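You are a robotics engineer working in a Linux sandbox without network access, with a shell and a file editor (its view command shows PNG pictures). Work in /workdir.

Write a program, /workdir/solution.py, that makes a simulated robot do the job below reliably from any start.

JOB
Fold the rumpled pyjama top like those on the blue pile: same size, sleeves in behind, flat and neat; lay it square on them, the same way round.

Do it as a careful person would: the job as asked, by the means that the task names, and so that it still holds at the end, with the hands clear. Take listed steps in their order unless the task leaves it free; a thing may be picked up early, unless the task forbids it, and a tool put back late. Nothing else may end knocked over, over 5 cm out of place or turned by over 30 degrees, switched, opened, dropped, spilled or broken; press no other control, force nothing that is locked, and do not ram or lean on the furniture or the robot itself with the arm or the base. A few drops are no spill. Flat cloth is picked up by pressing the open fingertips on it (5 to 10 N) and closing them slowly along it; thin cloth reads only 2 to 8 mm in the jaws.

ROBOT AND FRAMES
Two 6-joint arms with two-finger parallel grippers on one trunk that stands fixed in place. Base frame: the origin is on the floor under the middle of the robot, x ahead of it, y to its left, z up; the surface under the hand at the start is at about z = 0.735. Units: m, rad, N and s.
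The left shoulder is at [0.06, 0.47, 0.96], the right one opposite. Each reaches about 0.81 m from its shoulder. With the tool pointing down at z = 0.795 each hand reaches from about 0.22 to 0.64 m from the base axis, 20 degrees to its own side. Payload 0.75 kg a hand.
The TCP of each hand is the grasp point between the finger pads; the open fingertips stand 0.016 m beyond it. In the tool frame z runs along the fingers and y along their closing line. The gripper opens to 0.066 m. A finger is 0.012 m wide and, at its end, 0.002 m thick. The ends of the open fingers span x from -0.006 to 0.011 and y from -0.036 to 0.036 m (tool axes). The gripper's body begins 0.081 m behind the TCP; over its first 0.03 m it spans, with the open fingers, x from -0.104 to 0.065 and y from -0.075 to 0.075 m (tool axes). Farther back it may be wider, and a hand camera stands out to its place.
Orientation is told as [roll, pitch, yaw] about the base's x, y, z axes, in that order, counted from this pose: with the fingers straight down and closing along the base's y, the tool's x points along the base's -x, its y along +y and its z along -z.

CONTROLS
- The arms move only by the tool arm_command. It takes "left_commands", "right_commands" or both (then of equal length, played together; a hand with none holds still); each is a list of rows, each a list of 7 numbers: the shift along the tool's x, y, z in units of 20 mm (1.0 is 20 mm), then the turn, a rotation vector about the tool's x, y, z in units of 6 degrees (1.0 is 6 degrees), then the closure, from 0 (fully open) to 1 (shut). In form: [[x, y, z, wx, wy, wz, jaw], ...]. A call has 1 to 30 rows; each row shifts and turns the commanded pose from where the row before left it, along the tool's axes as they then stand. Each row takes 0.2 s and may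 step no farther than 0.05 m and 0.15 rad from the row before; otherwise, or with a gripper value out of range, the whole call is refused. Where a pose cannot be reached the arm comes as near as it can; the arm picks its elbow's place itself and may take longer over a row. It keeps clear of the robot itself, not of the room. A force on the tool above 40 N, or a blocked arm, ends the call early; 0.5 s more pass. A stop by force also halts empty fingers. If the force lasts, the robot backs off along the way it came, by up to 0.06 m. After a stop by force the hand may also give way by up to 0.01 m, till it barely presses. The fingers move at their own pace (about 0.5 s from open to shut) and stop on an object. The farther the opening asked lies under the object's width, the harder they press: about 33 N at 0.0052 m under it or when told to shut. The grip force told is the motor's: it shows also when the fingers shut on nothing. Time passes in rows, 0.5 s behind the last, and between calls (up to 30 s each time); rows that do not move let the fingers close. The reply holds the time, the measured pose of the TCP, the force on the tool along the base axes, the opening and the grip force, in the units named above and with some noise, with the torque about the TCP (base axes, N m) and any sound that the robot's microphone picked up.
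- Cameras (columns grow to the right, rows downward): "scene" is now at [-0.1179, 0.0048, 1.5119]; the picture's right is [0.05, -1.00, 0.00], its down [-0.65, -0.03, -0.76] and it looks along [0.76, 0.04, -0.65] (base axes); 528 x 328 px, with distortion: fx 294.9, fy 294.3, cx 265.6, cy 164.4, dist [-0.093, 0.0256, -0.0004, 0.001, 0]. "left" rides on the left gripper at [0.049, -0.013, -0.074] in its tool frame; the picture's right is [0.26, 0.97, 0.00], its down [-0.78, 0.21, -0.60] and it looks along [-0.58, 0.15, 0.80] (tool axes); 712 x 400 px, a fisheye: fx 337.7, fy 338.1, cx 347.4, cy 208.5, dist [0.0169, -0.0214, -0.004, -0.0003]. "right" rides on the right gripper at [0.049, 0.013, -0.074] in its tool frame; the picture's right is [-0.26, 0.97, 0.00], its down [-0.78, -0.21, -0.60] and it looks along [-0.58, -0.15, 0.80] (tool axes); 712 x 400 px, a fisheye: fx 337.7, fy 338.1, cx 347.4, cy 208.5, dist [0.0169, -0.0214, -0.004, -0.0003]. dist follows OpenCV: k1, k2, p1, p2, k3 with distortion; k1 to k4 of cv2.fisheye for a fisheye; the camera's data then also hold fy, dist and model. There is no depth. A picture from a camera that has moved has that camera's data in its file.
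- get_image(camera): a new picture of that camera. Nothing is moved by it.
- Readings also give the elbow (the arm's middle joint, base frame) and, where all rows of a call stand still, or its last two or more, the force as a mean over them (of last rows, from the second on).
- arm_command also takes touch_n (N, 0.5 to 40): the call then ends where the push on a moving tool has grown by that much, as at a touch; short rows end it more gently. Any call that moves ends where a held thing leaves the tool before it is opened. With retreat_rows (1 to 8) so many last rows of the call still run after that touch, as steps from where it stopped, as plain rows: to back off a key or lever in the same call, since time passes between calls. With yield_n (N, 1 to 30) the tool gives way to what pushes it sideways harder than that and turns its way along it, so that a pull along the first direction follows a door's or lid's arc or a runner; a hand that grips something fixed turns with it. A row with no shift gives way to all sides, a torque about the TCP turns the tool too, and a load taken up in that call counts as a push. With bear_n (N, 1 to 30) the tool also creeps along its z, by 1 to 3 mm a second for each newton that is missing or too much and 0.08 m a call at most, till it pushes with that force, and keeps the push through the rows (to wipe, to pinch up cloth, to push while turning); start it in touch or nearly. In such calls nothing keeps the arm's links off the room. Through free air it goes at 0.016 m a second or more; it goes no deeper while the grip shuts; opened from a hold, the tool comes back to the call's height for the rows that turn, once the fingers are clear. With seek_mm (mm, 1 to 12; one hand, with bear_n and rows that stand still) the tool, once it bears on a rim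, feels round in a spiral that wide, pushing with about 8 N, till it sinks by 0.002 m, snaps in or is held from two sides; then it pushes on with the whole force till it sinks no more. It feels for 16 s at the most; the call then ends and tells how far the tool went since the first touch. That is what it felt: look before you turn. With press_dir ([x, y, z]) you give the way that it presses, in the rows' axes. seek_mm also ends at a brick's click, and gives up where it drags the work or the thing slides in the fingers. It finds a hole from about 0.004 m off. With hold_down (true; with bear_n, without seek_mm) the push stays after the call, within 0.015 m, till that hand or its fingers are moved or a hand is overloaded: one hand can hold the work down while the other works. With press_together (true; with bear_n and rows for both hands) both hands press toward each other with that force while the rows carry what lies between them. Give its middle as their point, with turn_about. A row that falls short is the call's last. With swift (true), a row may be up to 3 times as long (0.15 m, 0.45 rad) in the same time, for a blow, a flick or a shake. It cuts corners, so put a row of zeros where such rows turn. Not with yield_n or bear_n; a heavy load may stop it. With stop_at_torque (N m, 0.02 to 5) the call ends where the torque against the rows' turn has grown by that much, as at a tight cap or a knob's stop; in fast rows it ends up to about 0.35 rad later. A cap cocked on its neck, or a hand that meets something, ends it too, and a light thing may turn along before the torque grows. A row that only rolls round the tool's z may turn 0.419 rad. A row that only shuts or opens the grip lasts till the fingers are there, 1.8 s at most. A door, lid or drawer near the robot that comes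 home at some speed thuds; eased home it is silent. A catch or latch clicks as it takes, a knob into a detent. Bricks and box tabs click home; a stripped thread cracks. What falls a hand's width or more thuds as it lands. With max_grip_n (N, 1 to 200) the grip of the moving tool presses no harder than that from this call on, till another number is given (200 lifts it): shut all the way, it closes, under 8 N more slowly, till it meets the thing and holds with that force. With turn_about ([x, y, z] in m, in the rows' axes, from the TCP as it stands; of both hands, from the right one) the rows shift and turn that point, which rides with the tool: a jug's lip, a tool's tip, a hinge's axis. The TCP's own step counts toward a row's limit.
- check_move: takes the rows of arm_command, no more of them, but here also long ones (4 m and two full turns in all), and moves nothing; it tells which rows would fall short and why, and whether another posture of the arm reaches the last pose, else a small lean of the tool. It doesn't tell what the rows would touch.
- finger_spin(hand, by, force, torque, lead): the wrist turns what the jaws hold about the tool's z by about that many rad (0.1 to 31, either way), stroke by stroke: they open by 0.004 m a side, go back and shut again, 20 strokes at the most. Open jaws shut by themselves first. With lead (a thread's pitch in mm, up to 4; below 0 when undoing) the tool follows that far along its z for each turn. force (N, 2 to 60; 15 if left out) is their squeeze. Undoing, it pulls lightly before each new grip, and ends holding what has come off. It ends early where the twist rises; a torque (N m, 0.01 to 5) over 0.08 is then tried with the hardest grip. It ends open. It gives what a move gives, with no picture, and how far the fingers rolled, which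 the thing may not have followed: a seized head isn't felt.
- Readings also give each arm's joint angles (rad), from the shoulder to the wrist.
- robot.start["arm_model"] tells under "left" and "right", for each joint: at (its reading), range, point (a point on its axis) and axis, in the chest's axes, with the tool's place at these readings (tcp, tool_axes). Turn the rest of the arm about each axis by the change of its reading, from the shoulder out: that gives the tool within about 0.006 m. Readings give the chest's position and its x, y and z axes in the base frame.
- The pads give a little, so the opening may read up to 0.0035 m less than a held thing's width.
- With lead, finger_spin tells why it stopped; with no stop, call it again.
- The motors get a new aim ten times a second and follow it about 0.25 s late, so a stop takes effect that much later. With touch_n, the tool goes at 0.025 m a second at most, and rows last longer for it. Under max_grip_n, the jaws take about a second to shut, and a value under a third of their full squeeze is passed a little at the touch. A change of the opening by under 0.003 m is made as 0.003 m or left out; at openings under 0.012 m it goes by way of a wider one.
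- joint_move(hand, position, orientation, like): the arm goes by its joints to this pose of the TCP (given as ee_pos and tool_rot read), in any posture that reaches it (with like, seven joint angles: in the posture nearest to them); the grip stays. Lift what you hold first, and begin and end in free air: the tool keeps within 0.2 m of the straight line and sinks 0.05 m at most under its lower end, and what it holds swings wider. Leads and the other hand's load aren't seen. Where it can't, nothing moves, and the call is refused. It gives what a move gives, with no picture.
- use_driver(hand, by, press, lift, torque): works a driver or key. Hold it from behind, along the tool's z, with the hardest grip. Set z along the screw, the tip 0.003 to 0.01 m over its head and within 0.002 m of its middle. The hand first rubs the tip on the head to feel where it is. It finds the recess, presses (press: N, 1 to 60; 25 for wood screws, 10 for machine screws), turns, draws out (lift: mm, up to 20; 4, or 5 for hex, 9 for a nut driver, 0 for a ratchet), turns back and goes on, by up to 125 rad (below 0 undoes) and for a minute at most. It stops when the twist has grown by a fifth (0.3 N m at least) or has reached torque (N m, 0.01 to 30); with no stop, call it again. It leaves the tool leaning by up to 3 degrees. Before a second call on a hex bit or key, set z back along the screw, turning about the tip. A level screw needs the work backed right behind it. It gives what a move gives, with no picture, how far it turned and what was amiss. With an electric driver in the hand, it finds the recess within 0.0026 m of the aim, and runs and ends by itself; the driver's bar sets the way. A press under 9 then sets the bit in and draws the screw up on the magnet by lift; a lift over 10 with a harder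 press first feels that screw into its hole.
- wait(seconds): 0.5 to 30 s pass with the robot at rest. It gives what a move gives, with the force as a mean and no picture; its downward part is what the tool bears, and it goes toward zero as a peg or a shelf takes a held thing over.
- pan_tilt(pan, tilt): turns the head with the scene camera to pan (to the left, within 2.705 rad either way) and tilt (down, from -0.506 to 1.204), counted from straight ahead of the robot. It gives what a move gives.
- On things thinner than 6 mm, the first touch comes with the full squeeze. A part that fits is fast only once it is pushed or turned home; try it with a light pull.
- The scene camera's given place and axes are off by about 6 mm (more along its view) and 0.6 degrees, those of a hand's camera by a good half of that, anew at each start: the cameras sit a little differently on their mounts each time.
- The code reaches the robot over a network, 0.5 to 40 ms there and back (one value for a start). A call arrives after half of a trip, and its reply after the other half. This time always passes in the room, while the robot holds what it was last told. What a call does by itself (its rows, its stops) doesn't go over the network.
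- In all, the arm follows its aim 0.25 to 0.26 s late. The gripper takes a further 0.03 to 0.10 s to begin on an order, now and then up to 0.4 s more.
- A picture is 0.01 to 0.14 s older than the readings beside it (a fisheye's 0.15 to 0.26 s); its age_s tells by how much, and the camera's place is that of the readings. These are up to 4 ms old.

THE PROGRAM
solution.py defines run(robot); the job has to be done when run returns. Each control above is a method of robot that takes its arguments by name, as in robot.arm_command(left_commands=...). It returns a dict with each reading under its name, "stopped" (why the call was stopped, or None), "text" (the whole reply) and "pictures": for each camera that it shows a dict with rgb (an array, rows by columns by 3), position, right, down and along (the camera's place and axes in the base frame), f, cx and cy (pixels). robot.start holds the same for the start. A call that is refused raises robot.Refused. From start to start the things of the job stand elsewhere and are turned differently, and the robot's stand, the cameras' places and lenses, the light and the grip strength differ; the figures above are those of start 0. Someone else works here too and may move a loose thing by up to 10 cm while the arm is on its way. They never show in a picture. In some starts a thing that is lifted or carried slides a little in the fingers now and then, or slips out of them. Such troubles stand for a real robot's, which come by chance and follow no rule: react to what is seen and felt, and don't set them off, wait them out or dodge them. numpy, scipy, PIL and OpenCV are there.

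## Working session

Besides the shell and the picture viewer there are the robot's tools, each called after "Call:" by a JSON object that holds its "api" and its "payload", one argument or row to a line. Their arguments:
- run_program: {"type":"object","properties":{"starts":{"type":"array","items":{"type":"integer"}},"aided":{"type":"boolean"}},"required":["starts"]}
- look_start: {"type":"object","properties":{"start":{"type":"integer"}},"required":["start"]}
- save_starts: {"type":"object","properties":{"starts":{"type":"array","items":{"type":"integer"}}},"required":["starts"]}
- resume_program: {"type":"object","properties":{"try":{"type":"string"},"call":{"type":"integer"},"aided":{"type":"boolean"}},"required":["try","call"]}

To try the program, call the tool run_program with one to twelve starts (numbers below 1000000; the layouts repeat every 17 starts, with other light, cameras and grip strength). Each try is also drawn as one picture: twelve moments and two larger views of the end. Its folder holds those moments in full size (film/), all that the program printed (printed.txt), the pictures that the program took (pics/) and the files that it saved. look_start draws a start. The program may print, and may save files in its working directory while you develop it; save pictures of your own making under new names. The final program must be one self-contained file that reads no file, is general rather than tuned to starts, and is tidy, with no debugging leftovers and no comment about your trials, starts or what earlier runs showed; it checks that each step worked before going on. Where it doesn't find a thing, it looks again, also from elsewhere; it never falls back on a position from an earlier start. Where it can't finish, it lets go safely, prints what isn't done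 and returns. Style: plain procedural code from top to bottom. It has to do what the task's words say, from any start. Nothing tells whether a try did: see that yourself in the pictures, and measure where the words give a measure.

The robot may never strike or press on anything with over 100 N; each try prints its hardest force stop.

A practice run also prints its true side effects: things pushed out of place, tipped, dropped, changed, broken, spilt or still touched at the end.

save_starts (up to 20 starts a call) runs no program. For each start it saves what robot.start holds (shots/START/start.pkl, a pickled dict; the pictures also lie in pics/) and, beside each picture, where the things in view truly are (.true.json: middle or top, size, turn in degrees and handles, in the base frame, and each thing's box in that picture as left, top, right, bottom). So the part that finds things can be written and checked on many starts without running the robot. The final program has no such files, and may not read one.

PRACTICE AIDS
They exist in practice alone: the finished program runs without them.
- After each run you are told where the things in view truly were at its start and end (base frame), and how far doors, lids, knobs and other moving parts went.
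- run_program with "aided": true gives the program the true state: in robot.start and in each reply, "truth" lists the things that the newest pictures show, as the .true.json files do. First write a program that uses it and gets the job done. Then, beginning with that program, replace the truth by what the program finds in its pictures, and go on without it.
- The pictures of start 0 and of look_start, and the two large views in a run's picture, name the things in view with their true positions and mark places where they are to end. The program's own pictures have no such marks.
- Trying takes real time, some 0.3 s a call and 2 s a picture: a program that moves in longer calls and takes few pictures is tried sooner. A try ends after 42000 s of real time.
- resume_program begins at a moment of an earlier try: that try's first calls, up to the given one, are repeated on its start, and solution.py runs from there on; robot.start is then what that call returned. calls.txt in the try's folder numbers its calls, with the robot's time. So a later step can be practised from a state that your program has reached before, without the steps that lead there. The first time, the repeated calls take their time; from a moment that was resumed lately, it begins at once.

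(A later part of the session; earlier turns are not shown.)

Call:
{"api": "run_program", "payload": {
  "starts": [211,208,196,197,198,199,200,201,202,203,204,205]
}}

```text
start 211: the program ran to its end; ended at 2023 s after 1413 calls; force stops 1, the hardest at 42 N; side effects: none; picture: runs/053_start211/film.png
truly, at the start (base frame, m): rumpled pyjama top middle [0.516, 0.121, 0.757], its own corners (two of the hem, then the upper outer ends) [[0.462, 0.107, 0.738], [0.521, 0.126, 0.737], [0.537, 0.054, 0.736], [0.494, 0.242, 0.737]], the middle of its top edge [0.567, 0.147, 0.737], 22% lying open; slatted drainer middle [0.37, -0.305, 0.744], turned 0.0 degrees; folded pyjama top middle [0.552, 0.409, 0.766], turned -83.0 degrees; pink soap middle [0.37, -0.42, 0.747], turned 0.0 degrees; folded pyjama top middle [0.564, 0.418, 0.745], turned -86.0 degrees
truly, at the end (base frame, m): rumpled pyjama top middle [0.526, 0.393, 0.791], its own corners (two of the hem, then the upper outer ends) [[0.603, 0.472, 0.788], [0.624, 0.399, 0.793], [0.536, 0.429, 0.781], [0.554, 0.35, 0.797]], the middle of its top edge [0.629, 0.396, 0.798], 25% lying open; soap dish middle [0.37, -0.545, 0.75], turned 0.0 degrees; pink soap middle [0.37, -0.42, 0.747], turned 0.0 degrees; soap lid middle [0.37, -0.67, 0.759], turned 0.0 degrees; slatted drainer middle [0.37, -0.305, 0.744], turned 0.0 degrees; folded pyjama top middle [0.547, 0.394, 0.766], turned -82.0 degrees; folded pyjama top middle [0.558, 0.405, 0.745], turned -84.0 degrees

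start 208: the program ran to its end; ended at 255 s after 155 calls; force stops 0; side effects: none; picture: runs/053_start208/film.png
truly, at the start (base frame, m): rumpled pyjama top middle [0.501, 0.026, 0.757], its own corners (two of the hem, then the upper outer ends) [[0.445, 0.025, 0.738], [0.507, 0.03, 0.737], [0.506, -0.044, 0.736], [0.506, 0.149, 0.737]], the middle of its top edge [0.557, 0.04, 0.737], 22% lying open; slatted drainer middle [0.37, -0.305, 0.744], turned 0.0 degrees; folded pyjama top middle [0.461, 0.38, 0.766], turned -104.0 degrees; folded pyjama top middle [0.471, 0.38, 0.745], turned -107.0 degrees; pink soap middle [0.37, -0.42, 0.747], turned 0.0 degrees
truly, at the end (base frame, m): rumpled pyjama top middle [0.449, 0.385, 0.79], its own corners (two of the hem, then the upper outer ends) [[0.562, 0.395, 0.79], [0.528, 0.338, 0.796], [0.468, 0.384, 0.784], [0.456, 0.326, 0.793]], the middle of its top edge [0.544, 0.354, 0.797], 26% lying open; soap dish middle [0.37, -0.545, 0.75], turned 0.0 degrees; pink soap middle [0.37, -0.42, 0.747], turned 0.0 degrees; soap lid middle [0.37, -0.67, 0.759], turned 0.0 degrees; folded pyjama top middle [0.448, 0.379, 0.766], turned -109.0 degrees; slatted drainer middle [0.37, -0.305, 0.744], turned 0.0 degrees; folded pyjama top middle [0.458, 0.381, 0.745], turned -111.0 degrees

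start 196: the program ran to its end; ended at 245 s after 144 calls; force stops 0; side effects: none; picture: runs/053_start196/film.png
truly, at the start (base frame, m): rumpled pyjama top middle [0.492, -0.029, 0.757], its own corners (two of the hem, then the upper outer ends) [[0.437, -0.039, 0.738], [0.498, -0.025, 0.737], [0.509, -0.098, 0.736], [0.478, 0.093, 0.737]], the middle of its top edge [0.545, -0.007, 0.737], 22% lying open; slatted drainer middle [0.32, -0.355, 0.744], turned 0.0 degrees; folded pyjama top middle [0.516, 0.431, 0.766], turned -103.0 degrees
truly, at the end (base frame, m): rumpled pyjama top middle [0.499, 0.418, 0.787], its own corners (two of the hem, then the upper outer ends) [[0.584, 0.451, 0.783], [0.584, 0.37, 0.787], [0.525, 0.466, 0.782], [0.506, 0.364, 0.791]], the middle of its top edge [0.605, 0.396, 0.78], 26% lying open; pink soap middle [0.32, -0.47, 0.747], turned 0.0 degrees; soap dish middle [0.32, -0.595, 0.75], turned 0.0 degrees; slatted drainer middle [0.32, -0.355, 0.744], turned 0.0 degrees; soap lid middle [0.32, -0.72, 0.759], turned 0.0 degrees; folded pyjama top middle [0.496, 0.39, 0.766], turned -100.0 degrees; folded pyjama top middle [0.505, 0.386, 0.745], turned -103.0 degrees

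start 197: the program ran to its end; ended at 274 s after 162 calls; force stops 0; side effects: none; picture: runs/053_start197/film.png
truly, at the start (base frame, m): rumpled pyjama top middle [0.475, -0.005, 0.757], its own corners (two of the hem, then the upper outer ends) [[0.427, -0.033, 0.738], [0.478, 0.001, 0.737], [0.514, -0.063, 0.736], [0.42, 0.105, 0.736]], the middle of its top edge [0.517, 0.035, 0.737], 22% lying open; folded pyjama top middle [0.478, 0.344, 0.766], turned -59.0 degrees; folded pyjama top middle [0.484, 0.349, 0.745], turned -61.0 degrees; slatted drainer middle [0.32, -0.355, 0.744], turned 0.0 degrees
truly, at the end (base frame, m): rumpled pyjama top middle [0.463, 0.327, 0.79], its own corners (two of the hem, then the upper outer ends) [[0.503, 0.413, 0.782], [0.557, 0.354, 0.787], [0.44, 0.367, 0.782], [0.484, 0.29, 0.791]], the middle of its top edge [0.56, 0.364, 0.793], 26% lying open; pink soap middle [0.32, -0.47, 0.747], turned 0.0 degrees; soap dish middle [0.32, -0.595, 0.75], turned 0.0 degrees; slatted drainer middle [0.32, -0.355, 0.744], turned 0.0 degrees; soap lid middle [0.32, -0.72, 0.759], turned 0.0 degrees; folded pyjama top middle [0.484, 0.345, 0.766], turned -57.0 degrees; folded pyjama top middle [0.489, 0.35, 0.745], turned -60.0 degrees

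start 198: the program ran to its end; ended at 281 s after 162 calls; force stops 0; side effects: none; picture: runs/053_start198/film.png
truly, at the start (base frame, m): rumpled pyjama top middle [0.442, -0.031, 0.757], its own corners (two of the hem, then the upper outer ends) [[0.389, -0.048, 0.738], [0.447, -0.026, 0.737], [0.466, -0.097, 0.736], [0.414, 0.089, 0.737]], the middle of its top edge [0.493, -0.003, 0.737], 22% lying open; slatted drainer middle [0.32, -0.355, 0.744], turned 0.0 degrees; folded pyjama top middle [0.459, 0.335, 0.766], turned -96.0 degrees; folded pyjama top middle [0.469, 0.333, 0.745], turned -98.0 degrees; pink soap middle [0.32, -0.47, 0.747], turned 0.0 degrees
truly, at the end (base frame, m): rumpled pyjama top middle [0.437, 0.326, 0.79], its own corners (two of the hem, then the upper outer ends) [[0.502, 0.356, 0.782], [0.52, 0.292, 0.787], [0.443, 0.367, 0.782], [0.454, 0.287, 0.791]], the middle of its top edge [0.54, 0.314, 0.782], 27% lying open; pink soap middle [0.32, -0.47, 0.747], turned 0.0 degrees; soap dish middle [0.32, -0.595, 0.75], turned 0.0 degrees; slatted drainer middle [0.32, -0.355, 0.744], turned 0.0 degrees; soap lid middle [0.32, -0.72, 0.759], turned 0.0 degrees; folded pyjama top middle [0.441, 0.311, 0.766], turned -98.0 degrees; folded pyjama top middle [0.451, 0.307, 0.745], turned -100.0 degrees

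start 199: the program ran to its end; ended at 613 s after 340 calls; force stops 0; side effects: none; picture: runs/053_start199/film.png
truly, at the start (base frame, m): rumpled pyjama top middle [0.452, -0.024, 0.757], its own corners (two of the hem, then the upper outer ends) [[0.404, -0.053, 0.738], [0.455, -0.018, 0.737], [0.492, -0.082, 0.736], [0.395, 0.085, 0.736]], the middle of its top edge [0.493, 0.016, 0.737], 22% lying open; slatted drainer middle [0.32, -0.355, 0.744], turned 0.0 degrees; folded pyjama top middle [0.489, 0.314, 0.766], turned -116.0 degrees; pink soap middle [0.32, -0.47, 0.747], turned 0.0 degrees
truly, at the end (base frame, m): rumpled pyjama top middle [0.467, 0.335, 0.789], its own corners (two of the hem, then the upper outer ends) [[0.565, 0.329, 0.786], [0.539, 0.277, 0.787], [0.511, 0.359, 0.782], [0.461, 0.267, 0.795]], the middle of its top edge [0.553, 0.277, 0.778], 26% lying open; pink soap middle [0.32, -0.47, 0.747], turned 0.0 degrees; soap dish middle [0.32, -0.595, 0.75], turned 0.0 degrees; slatted drainer middle [0.32, -0.355, 0.744], turned 0.0 degrees; soap lid middle [0.32, -0.72, 0.759], turned 0.0 degrees; folded pyjama top middle [0.485, 0.327, 0.766], turned -116.0 degrees; folded pyjama top middle [0.494, 0.331, 0.745], turned -119.0 degrees

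start 200: the program ran to its end; ended at 257 s after 152 calls; force stops 0; side effects: none; picture: runs/053_start200/film.png
truly, at the start (base frame, m): rumpled pyjama top middle [0.511, -0.015, 0.757], its own corners (two of the hem, then the upper outer ends) [[0.463, -0.043, 0.738], [0.514, -0.009, 0.737], [0.55, -0.073, 0.736], [0.455, 0.095, 0.737]], the middle of its top edge [0.553, 0.025, 0.737], 22% lying open; slatted drainer middle [0.32, -0.355, 0.744], turned 0.0 degrees; pink soap middle [0.32, -0.47, 0.747], turned 0.0 degrees; folded pyjama top middle [0.583, 0.31, 0.766], turned -58.0 degrees
truly, at the end (base frame, m): rumpled pyjama top middle [0.567, 0.282, 0.791], its own corners (two of the hem, then the upper outer ends) [[0.624, 0.361, 0.783], [0.649, 0.311, 0.786], [0.559, 0.34, 0.782], [0.583, 0.252, 0.789]], the middle of its top edge [0.652, 0.342, 0.783], 25% lying open; pink soap middle [0.32, -0.47, 0.747], turned 0.0 degrees; soap dish middle [0.32, -0.595, 0.75], turned 0.0 degrees; slatted drainer middle [0.32, -0.355, 0.744], turned 0.0 degrees; soap lid middle [0.32, -0.72, 0.759], turned 0.0 degrees

start 201: the program ran to its end; ended at 248 s after 141 calls; force stops 0; side effects: none; picture: runs/053_start201/film.png
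truly, at the start (base frame, m): rumpled pyjama top middle [0.478, -0.007, 0.757], its own corners (two of the hem, then the upper outer ends) [[0.424, -0.022, 0.738], [0.483, -0.002, 0.737], [0.5, -0.074, 0.736], [0.454, 0.114, 0.737]], the middle of its top edge [0.529, 0.019, 0.737], 22% lying open; folded pyjama top middle [0.562, 0.396, 0.766], turned -83.0 degrees; slatted drainer middle [0.32, -0.355, 0.744], turned 0.0 degrees; folded pyjama top middle [0.574, 0.405, 0.745], turned -86.0 degrees; pink soap middle [0.32, -0.47, 0.747], turned 0.0 degrees
truly, at the end (base frame, m): rumpled pyjama top middle [0.552, 0.39, 0.789], its own corners (two of the hem, then the upper outer ends) [[0.623, 0.446, 0.788], [0.652, 0.375, 0.788], [0.558, 0.439, 0.781], [0.597, 0.341, 0.795]], the middle of its top edge [0.653, 0.414, 0.781], 27% lying open; pink soap middle [0.32, -0.47, 0.747], turned 0.0 degrees; soap dish middle [0.32, -0.595, 0.75], turned 0.0 degrees; slatted drainer middle [0.32, -0.355, 0.744], turned 0.0 degrees; soap lid middle [0.32, -0.72, 0.759], turned 0.0 degrees; folded pyjama top middle [0.561, 0.389, 0.766], turned -78.0 degrees; folded pyjama top middle [0.571, 0.401, 0.745], turned -81.0 degrees

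start 202: the program ran to its end; ended at 248 s after 142 calls; force stops 0; side effects: none; picture: runs/053_start202/film.png
truly, at the start (base frame, m): rumpled pyjama top middle [0.449, -0.022, 0.757], its own corners (two of the hem, then the upper outer ends) [[0.395, -0.034, 0.738], [0.455, -0.018, 0.737], [0.468, -0.09, 0.736], [0.431, 0.099, 0.737]], the middle of its top edge [0.502, 0.002, 0.737], 22% lying open; folded pyjama top middle [0.577, 0.291, 0.766], turned -109.0 degrees; folded pyjama top middle [0.586, 0.293, 0.745], turned -112.0 degrees; slatted drainer middle [0.32, -0.355, 0.744], turned 0.0 degrees
truly, at the end (base frame, m): rumpled pyjama top middle [0.564, 0.292, 0.79], its own corners (two of the hem, then the upper outer ends) [[0.663, 0.299, 0.785], [0.629, 0.238, 0.786], [0.589, 0.33, 0.785], [0.571, 0.225, 0.79]], the middle of its top edge [0.66, 0.247, 0.778], 26% lying open; pink soap middle [0.32, -0.47, 0.747], turned 0.0 degrees; soap dish middle [0.32, -0.595, 0.75], turned 0.0 degrees; slatted drainer middle [0.32, -0.355, 0.744], turned 0.0 degrees; soap lid middle [0.32, -0.72, 0.759], turned 0.0 degrees

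start 203: the program ran to its end; ended at 239 s after 136 calls; force stops 0; side effects: none; picture: runs/053_start203/film.png
truly, at the start (base frame, m): rumpled pyjama top middle [0.453, 0.066, 0.757], its own corners (two of the hem, then the upper outer ends) [[0.397, 0.063, 0.738], [0.459, 0.07, 0.737], [0.46, -0.004, 0.736], [0.455, 0.189, 0.737]], the middle of its top edge [0.508, 0.082, 0.737], 22% lying open; folded pyjama top middle [0.537, 0.362, 0.766], turned -104.0 degrees; folded pyjama top middle [0.547, 0.362, 0.745], turned -106.0 degrees; slatted drainer middle [0.32, -0.355, 0.744], turned 0.0 degrees
truly, at the end (base frame, m): rumpled pyjama top middle [0.524, 0.363, 0.792], its own corners (two of the hem, then the upper outer ends) [[0.609, 0.364, 0.782], [0.591, 0.348, 0.788], [0.55, 0.392, 0.781], [0.516, 0.304, 0.798]], the middle of its top edge [0.62, 0.324, 0.778], 25% lying open; pink soap middle [0.32, -0.47, 0.747], turned 0.0 degrees; soap dish middle [0.32, -0.595, 0.75], turned 0.0 degrees; slatted drainer middle [0.32, -0.355, 0.744], turned 0.0 degrees; soap lid middle [0.32, -0.72, 0.759], turned 0.0 degrees; folded pyjama top middle [0.538, 0.359, 0.766], turned -108.0 degrees; folded pyjama top middle [0.547, 0.361, 0.745], turned -110.0 degrees

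start 204: the program ran to its end; ended at 255 s after 149 calls; force stops 0; side effects: none; picture: runs/053_start204/film.png
truly, at the start (base frame, m): rumpled pyjama top middle [0.494, 0.036, 0.757], its own corners (two of the hem, then the upper outer ends) [[0.439, 0.031, 0.738], [0.5, 0.04, 0.737], [0.504, -0.034, 0.736], [0.492, 0.159, 0.737]], the middle of its top edge [0.549, 0.053, 0.737], 22% lying open; folded pyjama top middle [0.391, 0.321, 0.766], turned -93.0 degrees; folded pyjama top middle [0.401, 0.321, 0.745], turned -95.0 degrees; slatted drainer middle [0.32, -0.355, 0.744], turned 0.0 degrees; pink soap middle [0.32, -0.47, 0.747], turned 0.0 degrees
truly, at the end (base frame, m): rumpled pyjama top middle [0.361, 0.316, 0.787], its own corners (two of the hem, then the upper outer ends) [[0.446, 0.315, 0.783], [0.449, 0.261, 0.786], [0.379, 0.347, 0.785], [0.399, 0.268, 0.79]], the middle of its top edge [0.465, 0.291, 0.789], 27% lying open; pink soap middle [0.32, -0.47, 0.747], turned 0.0 degrees; soap dish middle [0.32, -0.595, 0.75], turned 0.0 degrees; slatted drainer middle [0.32, -0.355, 0.744], turned 0.0 degrees; folded pyjama top middle [0.401, 0.316, 0.766], turned -92.0 degrees; soap lid middle [0.32, -0.72, 0.759], turned 0.0 degrees; folded pyjama top middle [0.411, 0.318, 0.745], turned -94.0 degrees

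start 205: the program ran to its end; ended at 244 s after 138 calls; force stops 0; side effects: none; picture: runs/053_start205/film.png
truly, at the start (base frame, m): rumpled pyjama top middle [0.464, 0.088, 0.757], its own corners (two of the hem, then the upper outer ends) [[0.418, 0.057, 0.738], [0.467, 0.095, 0.737], [0.507, 0.033, 0.736], [0.402, 0.195, 0.737]], the middle of its top edge [0.504, 0.13, 0.737], 22% lying open; slatted drainer middle [0.32, -0.355, 0.744], turned 0.0 degrees; folded pyjama top middle [0.54, 0.405, 0.766], turned -94.0 degrees
truly, at the end (base frame, m): rumpled pyjama top middle [0.52, 0.417, 0.789], its own corners (two of the hem, then the upper outer ends) [[0.609, 0.443, 0.785], [0.603, 0.367, 0.787], [0.534, 0.451, 0.782], [0.553, 0.371, 0.791]], the middle of its top edge [0.628, 0.38, 0.778], 27% lying open; pink soap middle [0.32, -0.47, 0.747], turned 0.0 degrees; soap dish middle [0.32, -0.595, 0.75], turned 0.0 degrees; slatted drainer middle [0.32, -0.355, 0.744], turned 0.0 degrees; soap lid middle [0.32, -0.72, 0.759], turned 0.0 degrees; folded pyjama top middle [0.542, 0.415, 0.766], turned -98.0 degrees; folded pyjama top middle [0.552, 0.412, 0.745], turned -101.0 degrees
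```

```bash
cd /workdir/dev; for d in ../runs/053_*; do echo $d: $(cat $d/printed.txt); done; cat > truth53.py <<'EOF'
import numpy as np
T={211:([.526,.393],[.603,.472],[.624,.399],[.629,.396],[.547,.394],-82),
208:([.449,.385],[.562,.395],[.528,.338],[.544,.354],[.448,.379],-109),
196:([.499,.418],[.584,.451],[.584,.37],[.605,.396],[.496,.39],-100),
197:([.463,.327],[.503,.413],[.557,.354],[.56,.364],[.484,.345],-57),
198:([.437,.326],[.502,.356],[.52,.292],[.54,.314],[.441,.311],-98),
199:([.467,.335],[.565,.329],[.539,.277],[.553,.277],[.485,.327],-116),
201:([.552,.39],[.623,.446],[.652,.375],[.653,.414],[.561,.389],-78),
203:([.524,.363],[.609,.364],[.591,.348],[.62,.324],[.538,.359],-108),
204:([.361,.316],[.446,.315],[.449,.261],[.465,.291],[.401,.316],-92),
205:([.52,.417],[.609,.443],[.603,.367],[.628,.38],[.542,.415],-98)}
def rel(s):
    c,h0,h1,n,p,y=T[s]; a=np.radians(y+90); A=np.array([[np.cos(a),np.sin(a)],[-np.sin(a),np.cos(a)]])
    return [np.round(A@(np.array(q)-p)*1000).astype(int) for q in (c,n,h0,h1)]
if __name__=='__main__':
    for s in T: print(s,*rel(s))
EOF
python3 truth53.py; python3 lays.py 53
```

```text
../runs/053_start196:
../runs/053_start197:
../runs/053_start198:
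../runs/053_start199:
../runs/053_start200:
../runs/053_start201:
../runs/053_start202:
../runs/053_start203:
../runs/053_start204:
../runs/053_start205:
../runs/053_start208:
../runs/053_start211:
211 [-21   2] [81 -9] [66 69] [77 -6]
208 [-1  6] [99  8] [103  52] [ 89 -13]
196 [-2 28] [106  25] [76 75] [90 -4]
197 [-27  -4] [ 74 -25] [53 47] [ 66 -32]
198 [-6 14] [98 17] [54 53] [81 -8]
199 [-20  -1] [ 83 -15] [71 37] [ 70 -21]
201 [-9  3] [95  5] [72 43] [ 86 -33]
203 [-15  -1] [89 -8] [66 27] [54  6]
204 [-40  -1] [ 65 -23] [45  1] [ 50 -53]
205 [-22  -1] [ 90 -23] [62 37] [ 67 -39]
196 160 3 print [-5. -1.] collar [1. 9.] 0.71 crease 0 over [ 9.  4. -3.  0.] [22.  8. -0.  6.]
197 177 4 print [-14.  -4.] collar [-18. -17.] 0.68 crease 0 over [-10.   2.  -2.   7.] [-5.  5.  0.  9.]
198 179 2 print [ -3. -12.] collar [-3. -1.] 0.67 crease 0 over [12.  3. -0.  1.] [16.  9.  0.  8.]
199 164 4 print [-4. -1.] collar [  3. -24.] 0.69 crease 0 over [ 8. -0. -2.  5.] [16.  2.  0.  8.]
199 358 3 print [-1. -4.] collar [ 8. -8.] 0.77 crease 0 over [ 2.  0. -8. -0.] [12.  4. -7.  3.]
200 166 2 print [-5. -5.] collar [-10.  16.] 0.81 crease 0 over [ 4. -2. -2.  6.] [24.  2. -1. 12.]
201 156 3 print [-2.  7.] collar [5. 7.] 0.77 crease 0 over [11.  5. -3.  1.] [20.  8. -2.  3.]
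202 156 2 print [-4.  1.] collar [-4. -1.] 0.71 crease 0 over [-4. -2. -6.  5.] [ 6.  0. -2.  8.]
203 152 2 print [-5. -3.] collar [ 2. -4.] 0.82 crease 0 over [ 1. -1. -1.  2.] [11.  3.  0.  6.]
204 164 4 print [-11.  11.] collar [ -5. -10.] 0.85 crease 0 over [ 8.  6. -7.  6.] [12.  8. -4.  9.]
205 154 2 print [-12.  14.] collar [-6. -6.] 0.71 crease 0 over [-1.  3. -3.  4.] [ 9.  6. -1.  6.]
208 169 2 print [-8.  1.] collar [ 3. 12.] 0.62 crease 0 over [17.  7. -0. -0.] [24. 13.  0.  3.]
211 430 3 print [-6.  7.] collar [-16.  -5.] 0.84 crease 0 over [ 3.  4. -5.  1.] [ 8.  8. -4.  6.]
(960, 1600, 3)
```

View /workdir/pics/a.png

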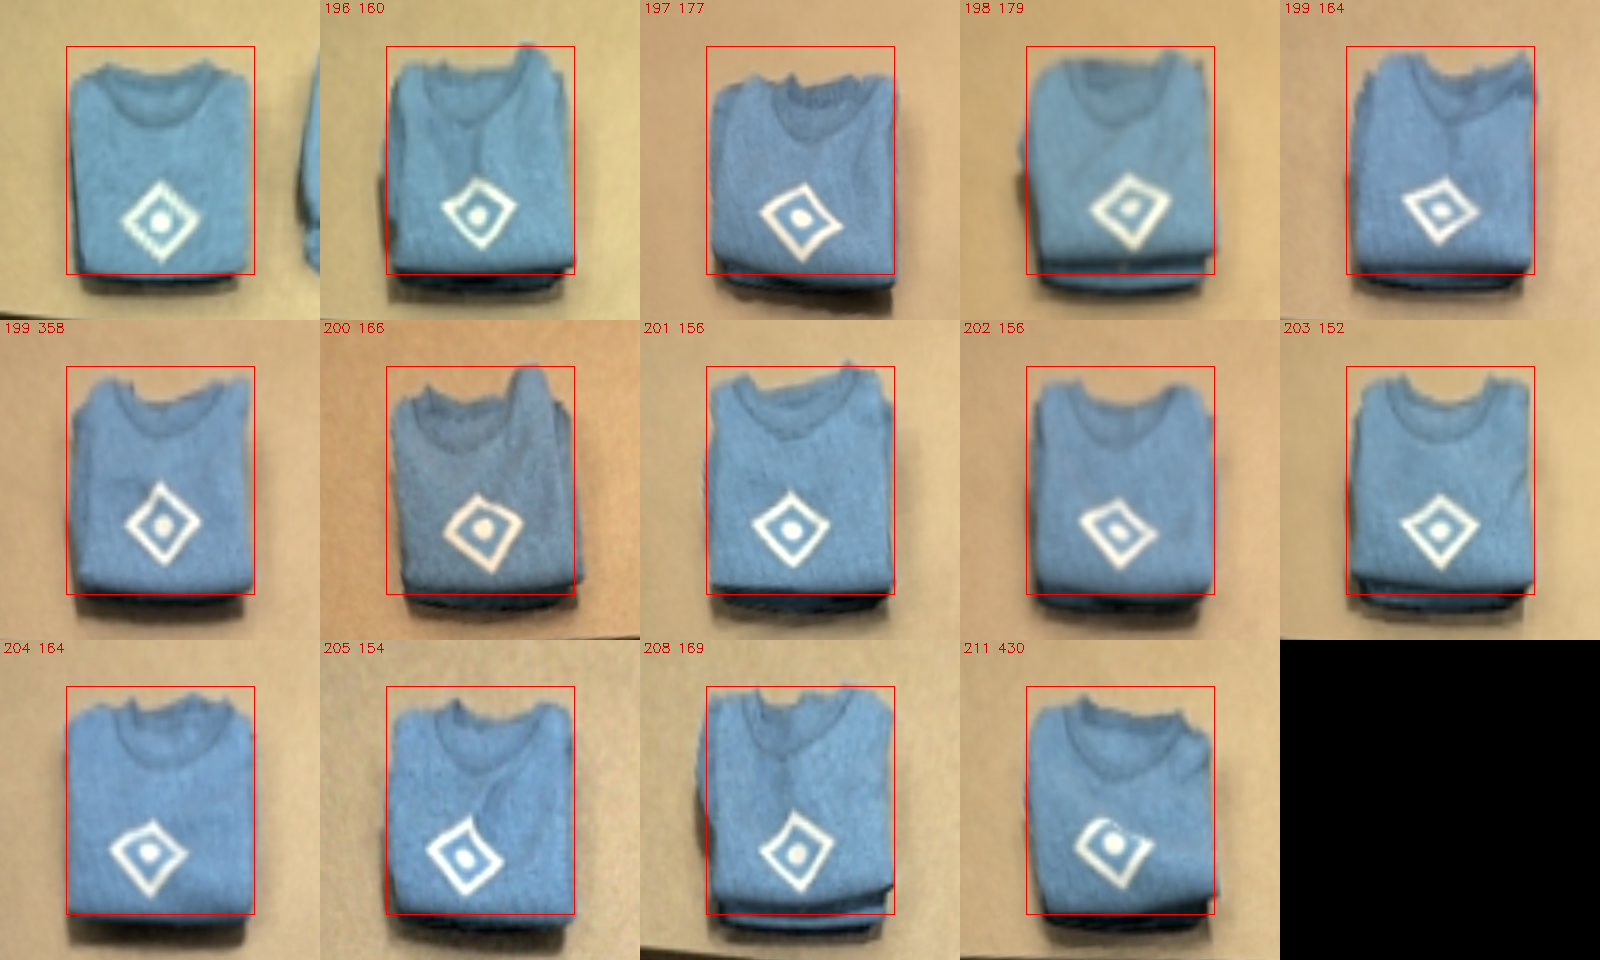

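```bash
cd /workdir/dev; ls; cat p6_pile.py; ls /workdir /workdir/* | head -80
```

```text
air.py
air2.py
all.py
ba.py
base0.py
base1.py
build.sh
ck.py
ck2.py
coll.py
e.sh
en.py
ev.sh
fake.py
final.py
fits.py
fr.py
fr2.py
fr3.py
fs.py
fv.py
grid.py
hang.py
held.py
hh.py
hl.py
hm.py
hooks.py
hp.py
hv.py
jw.py
lays.py
len2.py
lg.sh
look.py
lv.py
ly.py
mont.py
nk.py
offs.py
old
p1_core.py
p2_table.py
p2_zfit.py
p3_air.py
p4_pinch.py
p5_fold.py
p6_pile.py
p8_begin.py
pe.py
pe2.py
pk.py
plot.py
prof.py
prof2.py
pw.py
raw.py
res.py
rl.sh
seq.py
sim1.py
sim2.py
sim3.py
sim4.py
sim5.py
sim6.py
sim7.py
sm.sh
sp.py
sq2.py
st.py
sub.py
sv.py
sw.py
sw2.py
sz.py
te.py
tr.py
truth52.py
truth53.py
tst.py
tt.sh
tv.py
two.py
undef.py
x10.py
x11.py
x12.py
x13.py
x14.py
x15.py
x16.py
x17.py
x4.py
x5.py
x6.py
x7.py
x8.py
x9.py
xc.py
xr.py
xt.py
xv.py
zoom.py


# ---------------------------------------------------------------- onto the pile

LANE_WIDTH = 0.53       # the room for spreading and folding
PRINT_BACK = 0.05       # from the middle of a folded top to its print
PRESS_DEPTH = 0.07      # so far the aim of a pressing hand may sink below what it touches
SCOOP_DEPTH = 0.069     # so much of the open end is gathered, to catch the hem too
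BULGE = 0.04            # how high the print lies on a fresh fold
FOLD_BACK = 0.108       # from the pile's middle to where a fresh fold should turn into its shade


def find_packet(mask, near_angle):
    """The rectangle around the folded top: its middle, its heading, its size and how well the top fills it."""
    cloth = MAP_XY[mask]
    boxes = []
    for angle in near_angle + np.radians(np.arange(-40, 41)):
        ends = np.percentile(np.stack(box_coordinates(0.0, angle, cloth)), [1, 99], axis=1)
        size = (ends[1] - ends[0]) / 0.98
        middle = ends.mean(axis=0) @ np.stack([direction(angle), direction(angle + np.pi / 2)])
        boxes.append({"centre": middle, "angle": angle, "size": size, "fill": len(cloth) * CELL ** 2 / size.prod()})
    return max(boxes, key=lambda box: box["fill"])


def print_centre(pic, box, z):
    """The middle of the pale print on a folded top that lies at height z; None if it doesn't show."""
    near = box["centre"] - PRINT_BACK * direction(box["angle"])
    grid = np.stack(np.meshgrid(*[np.arange(-100, 101) * 0.001] * 2, indexing="ij"), axis=-1)
    points = np.dstack([near + grid, np.full(grid.shape[:2], z)])
    blue, light = sample(pic, blueness(pic), points), sample(pic, hues(pic)[2], points)
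    if (blue > 0.7).mean() < 0.2:
        return None
    pale = (blue < 0.6) & (light > 1.15 * np.median(light[blue > 0.7]))
    labels, _ = ndimage.label(pale)
    pale &= ~np.isin(labels, np.hstack([labels[0], labels[-1], labels[:, 0], labels[:, -1]]))
    if pale.sum() < 700:
        return None
    corners = cv2.minAreaRect(np.argwhere(largest(ndimage.binary_closing(pale, iterations=4))).astype(np.float32))
    return near + (np.array(corners[0]) - 100) * 0.001


def box_points(box, grid, z):
    """Places at height z of a grid that is given along and across a box."""
    points = box["centre"] + grid @ np.stack([direction(box["angle"]), direction(box["angle"] + np.pi / 2)])
    return np.dstack([points, np.full(grid.shape[:2], z)])


def fold_edge(pic, pile):
    """How far behind the pile's middle the lit face of the top on it ends."""
    ways = np.arange(0.05, 0.2, 0.001)
    grid = np.stack(np.meshgrid(-ways, np.arange(-0.065, 0.065, 0.002), indexing="ij"), axis=-1)
    points = box_points(pile, grid, PILE_TOP + BULGE / 2)
    light, blue = (np.median(sample(pic, layer, points), axis=1) for layer in (hues(pic)[2], blueness(pic)))
    return ways[np.argmax((light < 0.62 * np.median(light[:20])) | (blue < 0.35))]


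def face_of(pic, box, z):
    """A folded top's face in millimetre cells: their places in the box, their log brightness and the plain ones."""
    grid = np.stack(np.meshgrid(*[np.arange(-130, 131) * 0.001] * 2, indexing="ij"), axis=-1)
    points = box_points(box, grid, z)
    plain = ndimage.binary_erosion(sample(pic, blueness(pic), points) > 0.6, iterations=5)
    nearest = ndimage.distance_transform_edt(~plain, return_distances=False, return_indices=True)
    return grid, sample(pic, np.log(hues(pic)[2]), points)[tuple(nearest)], plain


def collar_seam(grid, light, plain):
    """How plainly the dark arc of the collar's seam shows on a face, and where its lowest point lies."""
    lines = plain * np.clip(ndimage.gaussian_filter(light, 5) - ndimage.gaussian_filter(light, 1.5), -0.03, 0.03)
    allowed = (np.abs(grid - [0.05, 0.0]) < [0.04, 0.06]).all(axis=-1)
    turn, best = np.linspace(-1.35, 1.35, 41), (0.0, 0.0, 0.0)
    for width in (44, 50, 56):
        for depth in (40, 50, 60):
            arc = np.zeros((141, 141), np.float32)
            rows, columns = np.rint([70 + depth * (1 - np.cos(turn)), 70 + width * np.sin(turn)]).astype(int)
            arc[rows, columns] = 1
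            score = allowed * cv2.filter2D(lines, -1, arc / arc.sum())
            best = max(best, (score.max(), *grid[np.unravel_index(score.argmax(), score.shape)]))
    return best[0], np.array(best[1:])


def creased_area(grid, light, plain):
    """How much of the middle of a face lies in the shade of creases."""
    light = ndimage.gaussian_filter(light, 1)
    shaded = plain & (ndimage.grey_closing(light, size=21) - light > 0.2)
    return (shaded & (np.abs(grid - [-0.012, 0.0]) < [0.057, 0.07]).all(axis=-1)).sum() * 0.001 ** 2


def still_there(box, z):
    """Whether a folded top still lies where it was seen, as far as the arm leaves it in view."""
    pic = picture("scene")
    along, across = box_coordinates(box["centre"], box["angle"])
    rim = (np.abs(beyond_folded_top(along, across) + 0.027) < 0.007) & (np.hypot(along + PRINT_BACK, across) > 0.065)
    rim &= sample(pic, lit_pixels(pic), map_points(z)) > 0.9
    bare = sample(pic, blueness(pic), map_points(z))[rim] < 0.25
    note('bare', bare.sum(), len(bare))
    return bare.sum() <= 0.12 * len(bare)


def out_of_place(box, goal, distance, angle):
    return np.linalg.norm(box["centre"] - goal["centre"]) > distance or abs(wrap(box["angle"] - goal["angle"])) > angle


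def slide(hand, box, top, goal):
    """Press the open fingertips on the middle of a flat thing and move it over the table.

    Returns roughly where it got to, or None if it no longer lay where it was seen."""
    spot, turn = box["centre"], wrap(goal["angle"] - box["angle"])
    way = goal["centre"] - spot + 0.016 * unit(goal["centre"] - spot)       # the hand and the thing lag behind
    turn += 0.1 * np.tanh(turn / 0.1)
    yaw = (arm_heading(hand, spot) + arm_heading(hand, spot + way) - turn) / 2

    def pose(share, height):
        point, angles = tip_pose(hand, spot + share * way, top - TABLE_Z - PRESS_DEPTH, yaw + share * turn, (0.0, 0.0))
        return point + (PRESS_DEPTH + height) * UP, angles, 0.0
    follow({hand: pose(0.0, 0.1)}, {hand: pose(0.0, 0.012)})
    reached = None
    if still_there(box, top):
        count = int(max(np.linalg.norm(way) / 0.02, abs(turn) / 0.09)) + 1
        shares = np.append(np.zeros(5), np.linspace(0, 1, min(count + 1, 25)))
        play({hand: [pose(share, 0.012) for share in shares]}, bear_n=14.0)
        share = np.clip((measured(hand)[0][:2] - spot) @ way / (way @ way), 0, 1)
        reached = {"centre": spot + share * way, "angle": box["angle"] + share * turn}
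    rise([hand], 0.11)
    return reached


def slide_pile(goal):
    reached = slide("left", state["pile"], pile_top(), goal)
    if reached:
        state["home"] = state["home"] or state["pile"]
        state["pile"] = reached


def make_room():
    """Slide the pile to where it stood, or so much farther to the left as the spread top needs."""
    for _ in range(3):
        if survey(0.02) is None:
            return
        home = state["home"] or state["pile"]
        lack = LANE_WIDTH - (right_end(home) - state["lane"][0])
        goal = dict(home, centre=home["centre"] + [0.0, max(lack, 0.0)])
        if not out_of_place(state["pile"], goal, 0.05, 0.4):
            return
        slide_pile(goal)


def return_pile():
    """Slide the pile back to where it stood; True if it is seen there."""
    for _ in range(4):
        park()
        seen = locate_pile(table_picture())
        pile, home = state["pile"], state["home"]
        if not home or not out_of_place(pile, home, 0.03, 0.55):
            state["home"] = None
            return seen
        nearly = not out_of_place(pile, home, 0.1, 0.55)        # a turn on the spot would only twist the top
        slide_pile(dict(home, angle=pile["angle"]) if nearly else home)
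    park()
    return False


def lift_packet(view, packet):
    """Scoop up both corners of the folded top's open end and lift it clear; the grips, or None."""
    end, grips = packet["angle"], {}
    for hand in HANDS:
        aside = end - SIDE[hand] * np.pi / 2
        inner = packet["centre"] + (packet["size"][0] / 2 - SCOOP_DEPTH) * direction(end)
        inner += min(way_out(view["mask"], inner, aside) - SIDE_INSET, 0.063) * direction(aside)
        grip = plan_edge_grip(hand, inner, end, FULL_OPENING, 0.3, SIDE[hand] * np.pi / 2, dip=0.2)
        grips[hand] = grip and dict(grip, scoop=0.25, inward=-0.008 * direction(aside) - 0.01 * direction(end))
    if not pinch(grips, view, BOTH_HALVES, BOTH_HALVES):
        return None
    note_view(HANDS)
    way_back = [{hand: state["aim"][hand] for hand in HANDS}]
    for way, height in ((0.015, 0.07), (0.06, packet["size"][0])):
        way_back.insert(0, {hand: grip_pose(hand, grip, height, -way * direction(end)) for hand, grip in grips.items()})
        follow(way_back[0], step=0.035)
        held = all(holding(hand, BOTH_HALVES - 0.0005) for hand in HANDS)
        if not held or (height < 0.1 and not still_there(state["pile"], PILE_TOP)):
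            follow(*way_back[1:], step=0.03)
            wipe_off({hand: direction(end) for hand in HANDS}, 0.066)
            return None
    return grips


def lay_on_pile(packet, grips):
    """Lower the hanging packet's fold onto the pile's and draw the rest over it, front up; again if it lies amiss."""
    pile, hanging = state["pile"], packet["size"][0] - SCOOP_DEPTH
    pivot = pile["centre"] + (PILE_SIZE[0] / 2 - SCOOP_DEPTH - 0.004) * direction(pile["angle"])

    def over_pile(angle, way, height):
        poses = {}
        for hand, grip in grips.items():
            along, across = box_coordinates(packet["centre"], packet["angle"], grip["inner"])
            share = (along + packet["size"][0] / 2) / hanging
            spot = (pivot + grip["offset"] + (share * (way + hanging) - hanging) * direction(angle)
                    + (0.003 * SIDE[hand] - across) * direction(angle + np.pi / 2))
            spot[0] = max(spot[0], CHEST_FRONT)
            yaw = grip["yaw"] + wrap(angle - packet["angle"] - np.pi)
            lean = 0.03 * direction(arm_heading(hand, spot)) + APART * direction(angle - SIDE[hand] * np.pi / 2)
            poses[hand] = tip_pose(hand, spot, PILE_TOP - TABLE_Z + share * height, yaw, lean)
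        return poses
    angle, arc = pile["angle"], [(-0.015 - hanging, hanging), (-0.125, 0.135), (-0.025, 0.055)]
    for attempt in range(3):
        follow(*[over_pile(angle, *step) for step in arc[::-1] if attempt],
               over_pile(angle, -0.01 - hanging, hanging + 0.05), step=0.03, rest=2)
        if not all(holding(hand) for hand in HANDS):
            put_down()
            return False
        settle(HANDS)
        note_view()
        follow(*[over_pile(angle, *step) for step in arc], over_pile(angle, -0.002, 0.024), step=0.025)
        settle(HANDS)
        pic = picture("scene")
        over = np.maximum(outline_of(pic, pile, PILE_TOP + 0.02) - state["bare"], 0)
        aside = np.array([over[1, 1:3].mean() - over[3, 4:6].mean(), over[1, 4:].mean() - over[3, :3].mean()])
        spot = print_centre(pic, pile, PILE_TOP + BULGE)
        ahead = FOLD_BACK - fold_edge(pic, pile)
        if spot is not None:
            ahead = (ahead + (spot - state["print"]) @ direction(angle)) / 2
        note('over', aside, round(ahead, 3), str(np.round(over * 1000).astype(int).tolist()))
        if np.abs(aside).max() < 0.01 and abs(ahead) < 0.008:
            break
        pivot = (pivot - np.clip(ahead, -0.035, 0.035) * direction(angle)
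                 - np.clip(0.7 * aside[0], -0.018, 0.018) * direction(angle + np.pi / 2))
        angle += np.clip((aside[1] - aside[0]) / 0.23, -0.15, 0.15)
    wipe_off({"left": direction(angle + 0.1), "right": direction(angle - 0.3)}, 0.08)
    return True


def smooth_out():
    """Stroke lightly over the collar of the top on the pile, in case it has stayed up."""
    pile = state["pile"]
    along = direction(pile["angle"])

    def pose(way, aside, height):
        spot = pile["centre"] + way * along + aside * direction(pile["angle"] + np.pi / 2)
        return {"left": (*tip_pose("left", spot, PILE_TOP - TABLE_Z + height, pile["angle"], 0.15 * along), 0.0)}
    park(["right"])
    for aside in (0.02, -0.02):
        follow(pose(0.02, 0.5 * aside, 0.09), pose(0.02, 0.5 * aside, 0.03), rest=1)
        settle(["left"])
        follow(pose(0.125, aside, 0.018), step=0.016)
        rise(["left"], 0.07)


def lies_square():
    """Whether the top on the pile is smooth, has print, fold and collar over the pile's, and sticks out nowhere."""
    park()
    pic, pile = table_picture(), state["pile"]
    spot = print_centre(pic, pile, PILE_TOP + BULGE)
    face = face_of(pic, pile, PILE_TOP + BULGE / 2)
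    (seam, collar), (own_seam, own_collar) = collar_seam(*face), state["collar"]
    over = outline_of(pic, pile, pile_top()) - state["bare"]
    stray = cloth_map(pic, pile_top())[0] & ~pile_shadow(pic, pile, pile_top(), 0.018)
    stray = ndimage.binary_opening(stray, np.ones((3, 3))).sum() * CELL ** 2
    note('square', spot is not None and np.array(box_coordinates(state["print"], pile["angle"], spot)), stray, 'fold', fold_edge(pic, pile), 'collar', round(seam / own_seam, 2), collar - own_collar, creased_area(*face), str(np.round(over * 1000).astype(int).tolist()))
    inspect()
    if spot is None or (np.abs(box_coordinates(state["print"], pile["angle"], spot)) > [0.023, 0.028]).any():
        return False
    if abs(fold_edge(pic, pile) - FOLD_BACK) > 0.019:
        return False
    if seam < 0.56 * own_seam or (np.abs(collar - own_collar) > 0.021).any() or creased_area(*face) > 0.0001:
        return False
    wider = over[1] + over[3, ::-1]
    return stray < 0.0003 and over[0].max() < 0.036 and over[1:].max() < 0.022 and wider.max() < 0.024


def take_off_pile():
    """Lift a badly laid top off the pile and put it down beside it."""
    hand = "right" if state["pile"]["centre"][1] < 0.2 else "left"
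    for height in (0.007, 0.001):
        if grab(hand, state["pile"]["centre"], PILE_TOP + height):
            follow({hand: (at(place(hand), 1.25), tilted(1.0))})
            put_down()
            state["stacked"] = False
            return True
    return False
/workdir/solution.py

/workdir:
__pycache__
dev
pics
runs
shots
solution.py
start0

/workdir/__pycache__:
solution.cpython-313.pyc

/workdir/dev:
air.py
air2.py
all.py
ba.py
base0.py
base1.py
build.sh
ck.py
ck2.py
coll.py
e.sh
en.py
ev.sh
fake.py
final.py
fits.py
fr.py
fr2.py
fr3.py
fs.py
fv.py
grid.py
hang.py
held.py
hh.py
hl.py
hm.py
hooks.py
hp.py
hv.py
jw.py
lays.py
len2.py
lg.sh
look.py
lv.py
ly.py
mont.py
nk.py
offs.py
old
p1_core.py
p2_table.py
p2_zfit.py
p3_air.py
p4_pinch.py
p5_fold.py
p6_pile.py
p8_begin.py
pe.py
pe2.py
pk.py
plot.py
prof.py
prof2.py
pw.py
raw.py
res.py
rl.sh
seq.py
sim1.py
sim2.py
sim3.py
sim4.py
```

```bash
cd /workdir/dev; cat ba.py; python3 ba.py 53 196 197 198 204
```

```text
# ba.py RUN START... : pile before the return slide and after each slide
from tst import *
ims=[]
for s in sys.argv[2:]:
    run=f'/workdir/runs/{int(sys.argv[1]):03d}_start{s}'
    setup_run(run); state.update(stacked=True,pile=None)
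    fs=sorted(glob.glob(run+'/pics/*_scene.png'))
    row=[]
    for f in fs[::-2][:4]:
        c=find_pile(load(f))['centre']
        im=top_view(load(f),None,0.79,(c[0]-0.18,c[0]+0.18),(c[1]-0.18,c[1]+0.18),0.001).copy(); cv2.putText(im,run[-3:]+' '+f[-13:-10]+f' {c.round(3)}',(3,12),0,0.45,(200,0,0)); row.insert(0,im)
        if c[1]<0.16: break
    ims+=row+[np.zeros_like(im)]*(4-len(row))
sheet(ims,4)
(1444, 1440, 3)
```

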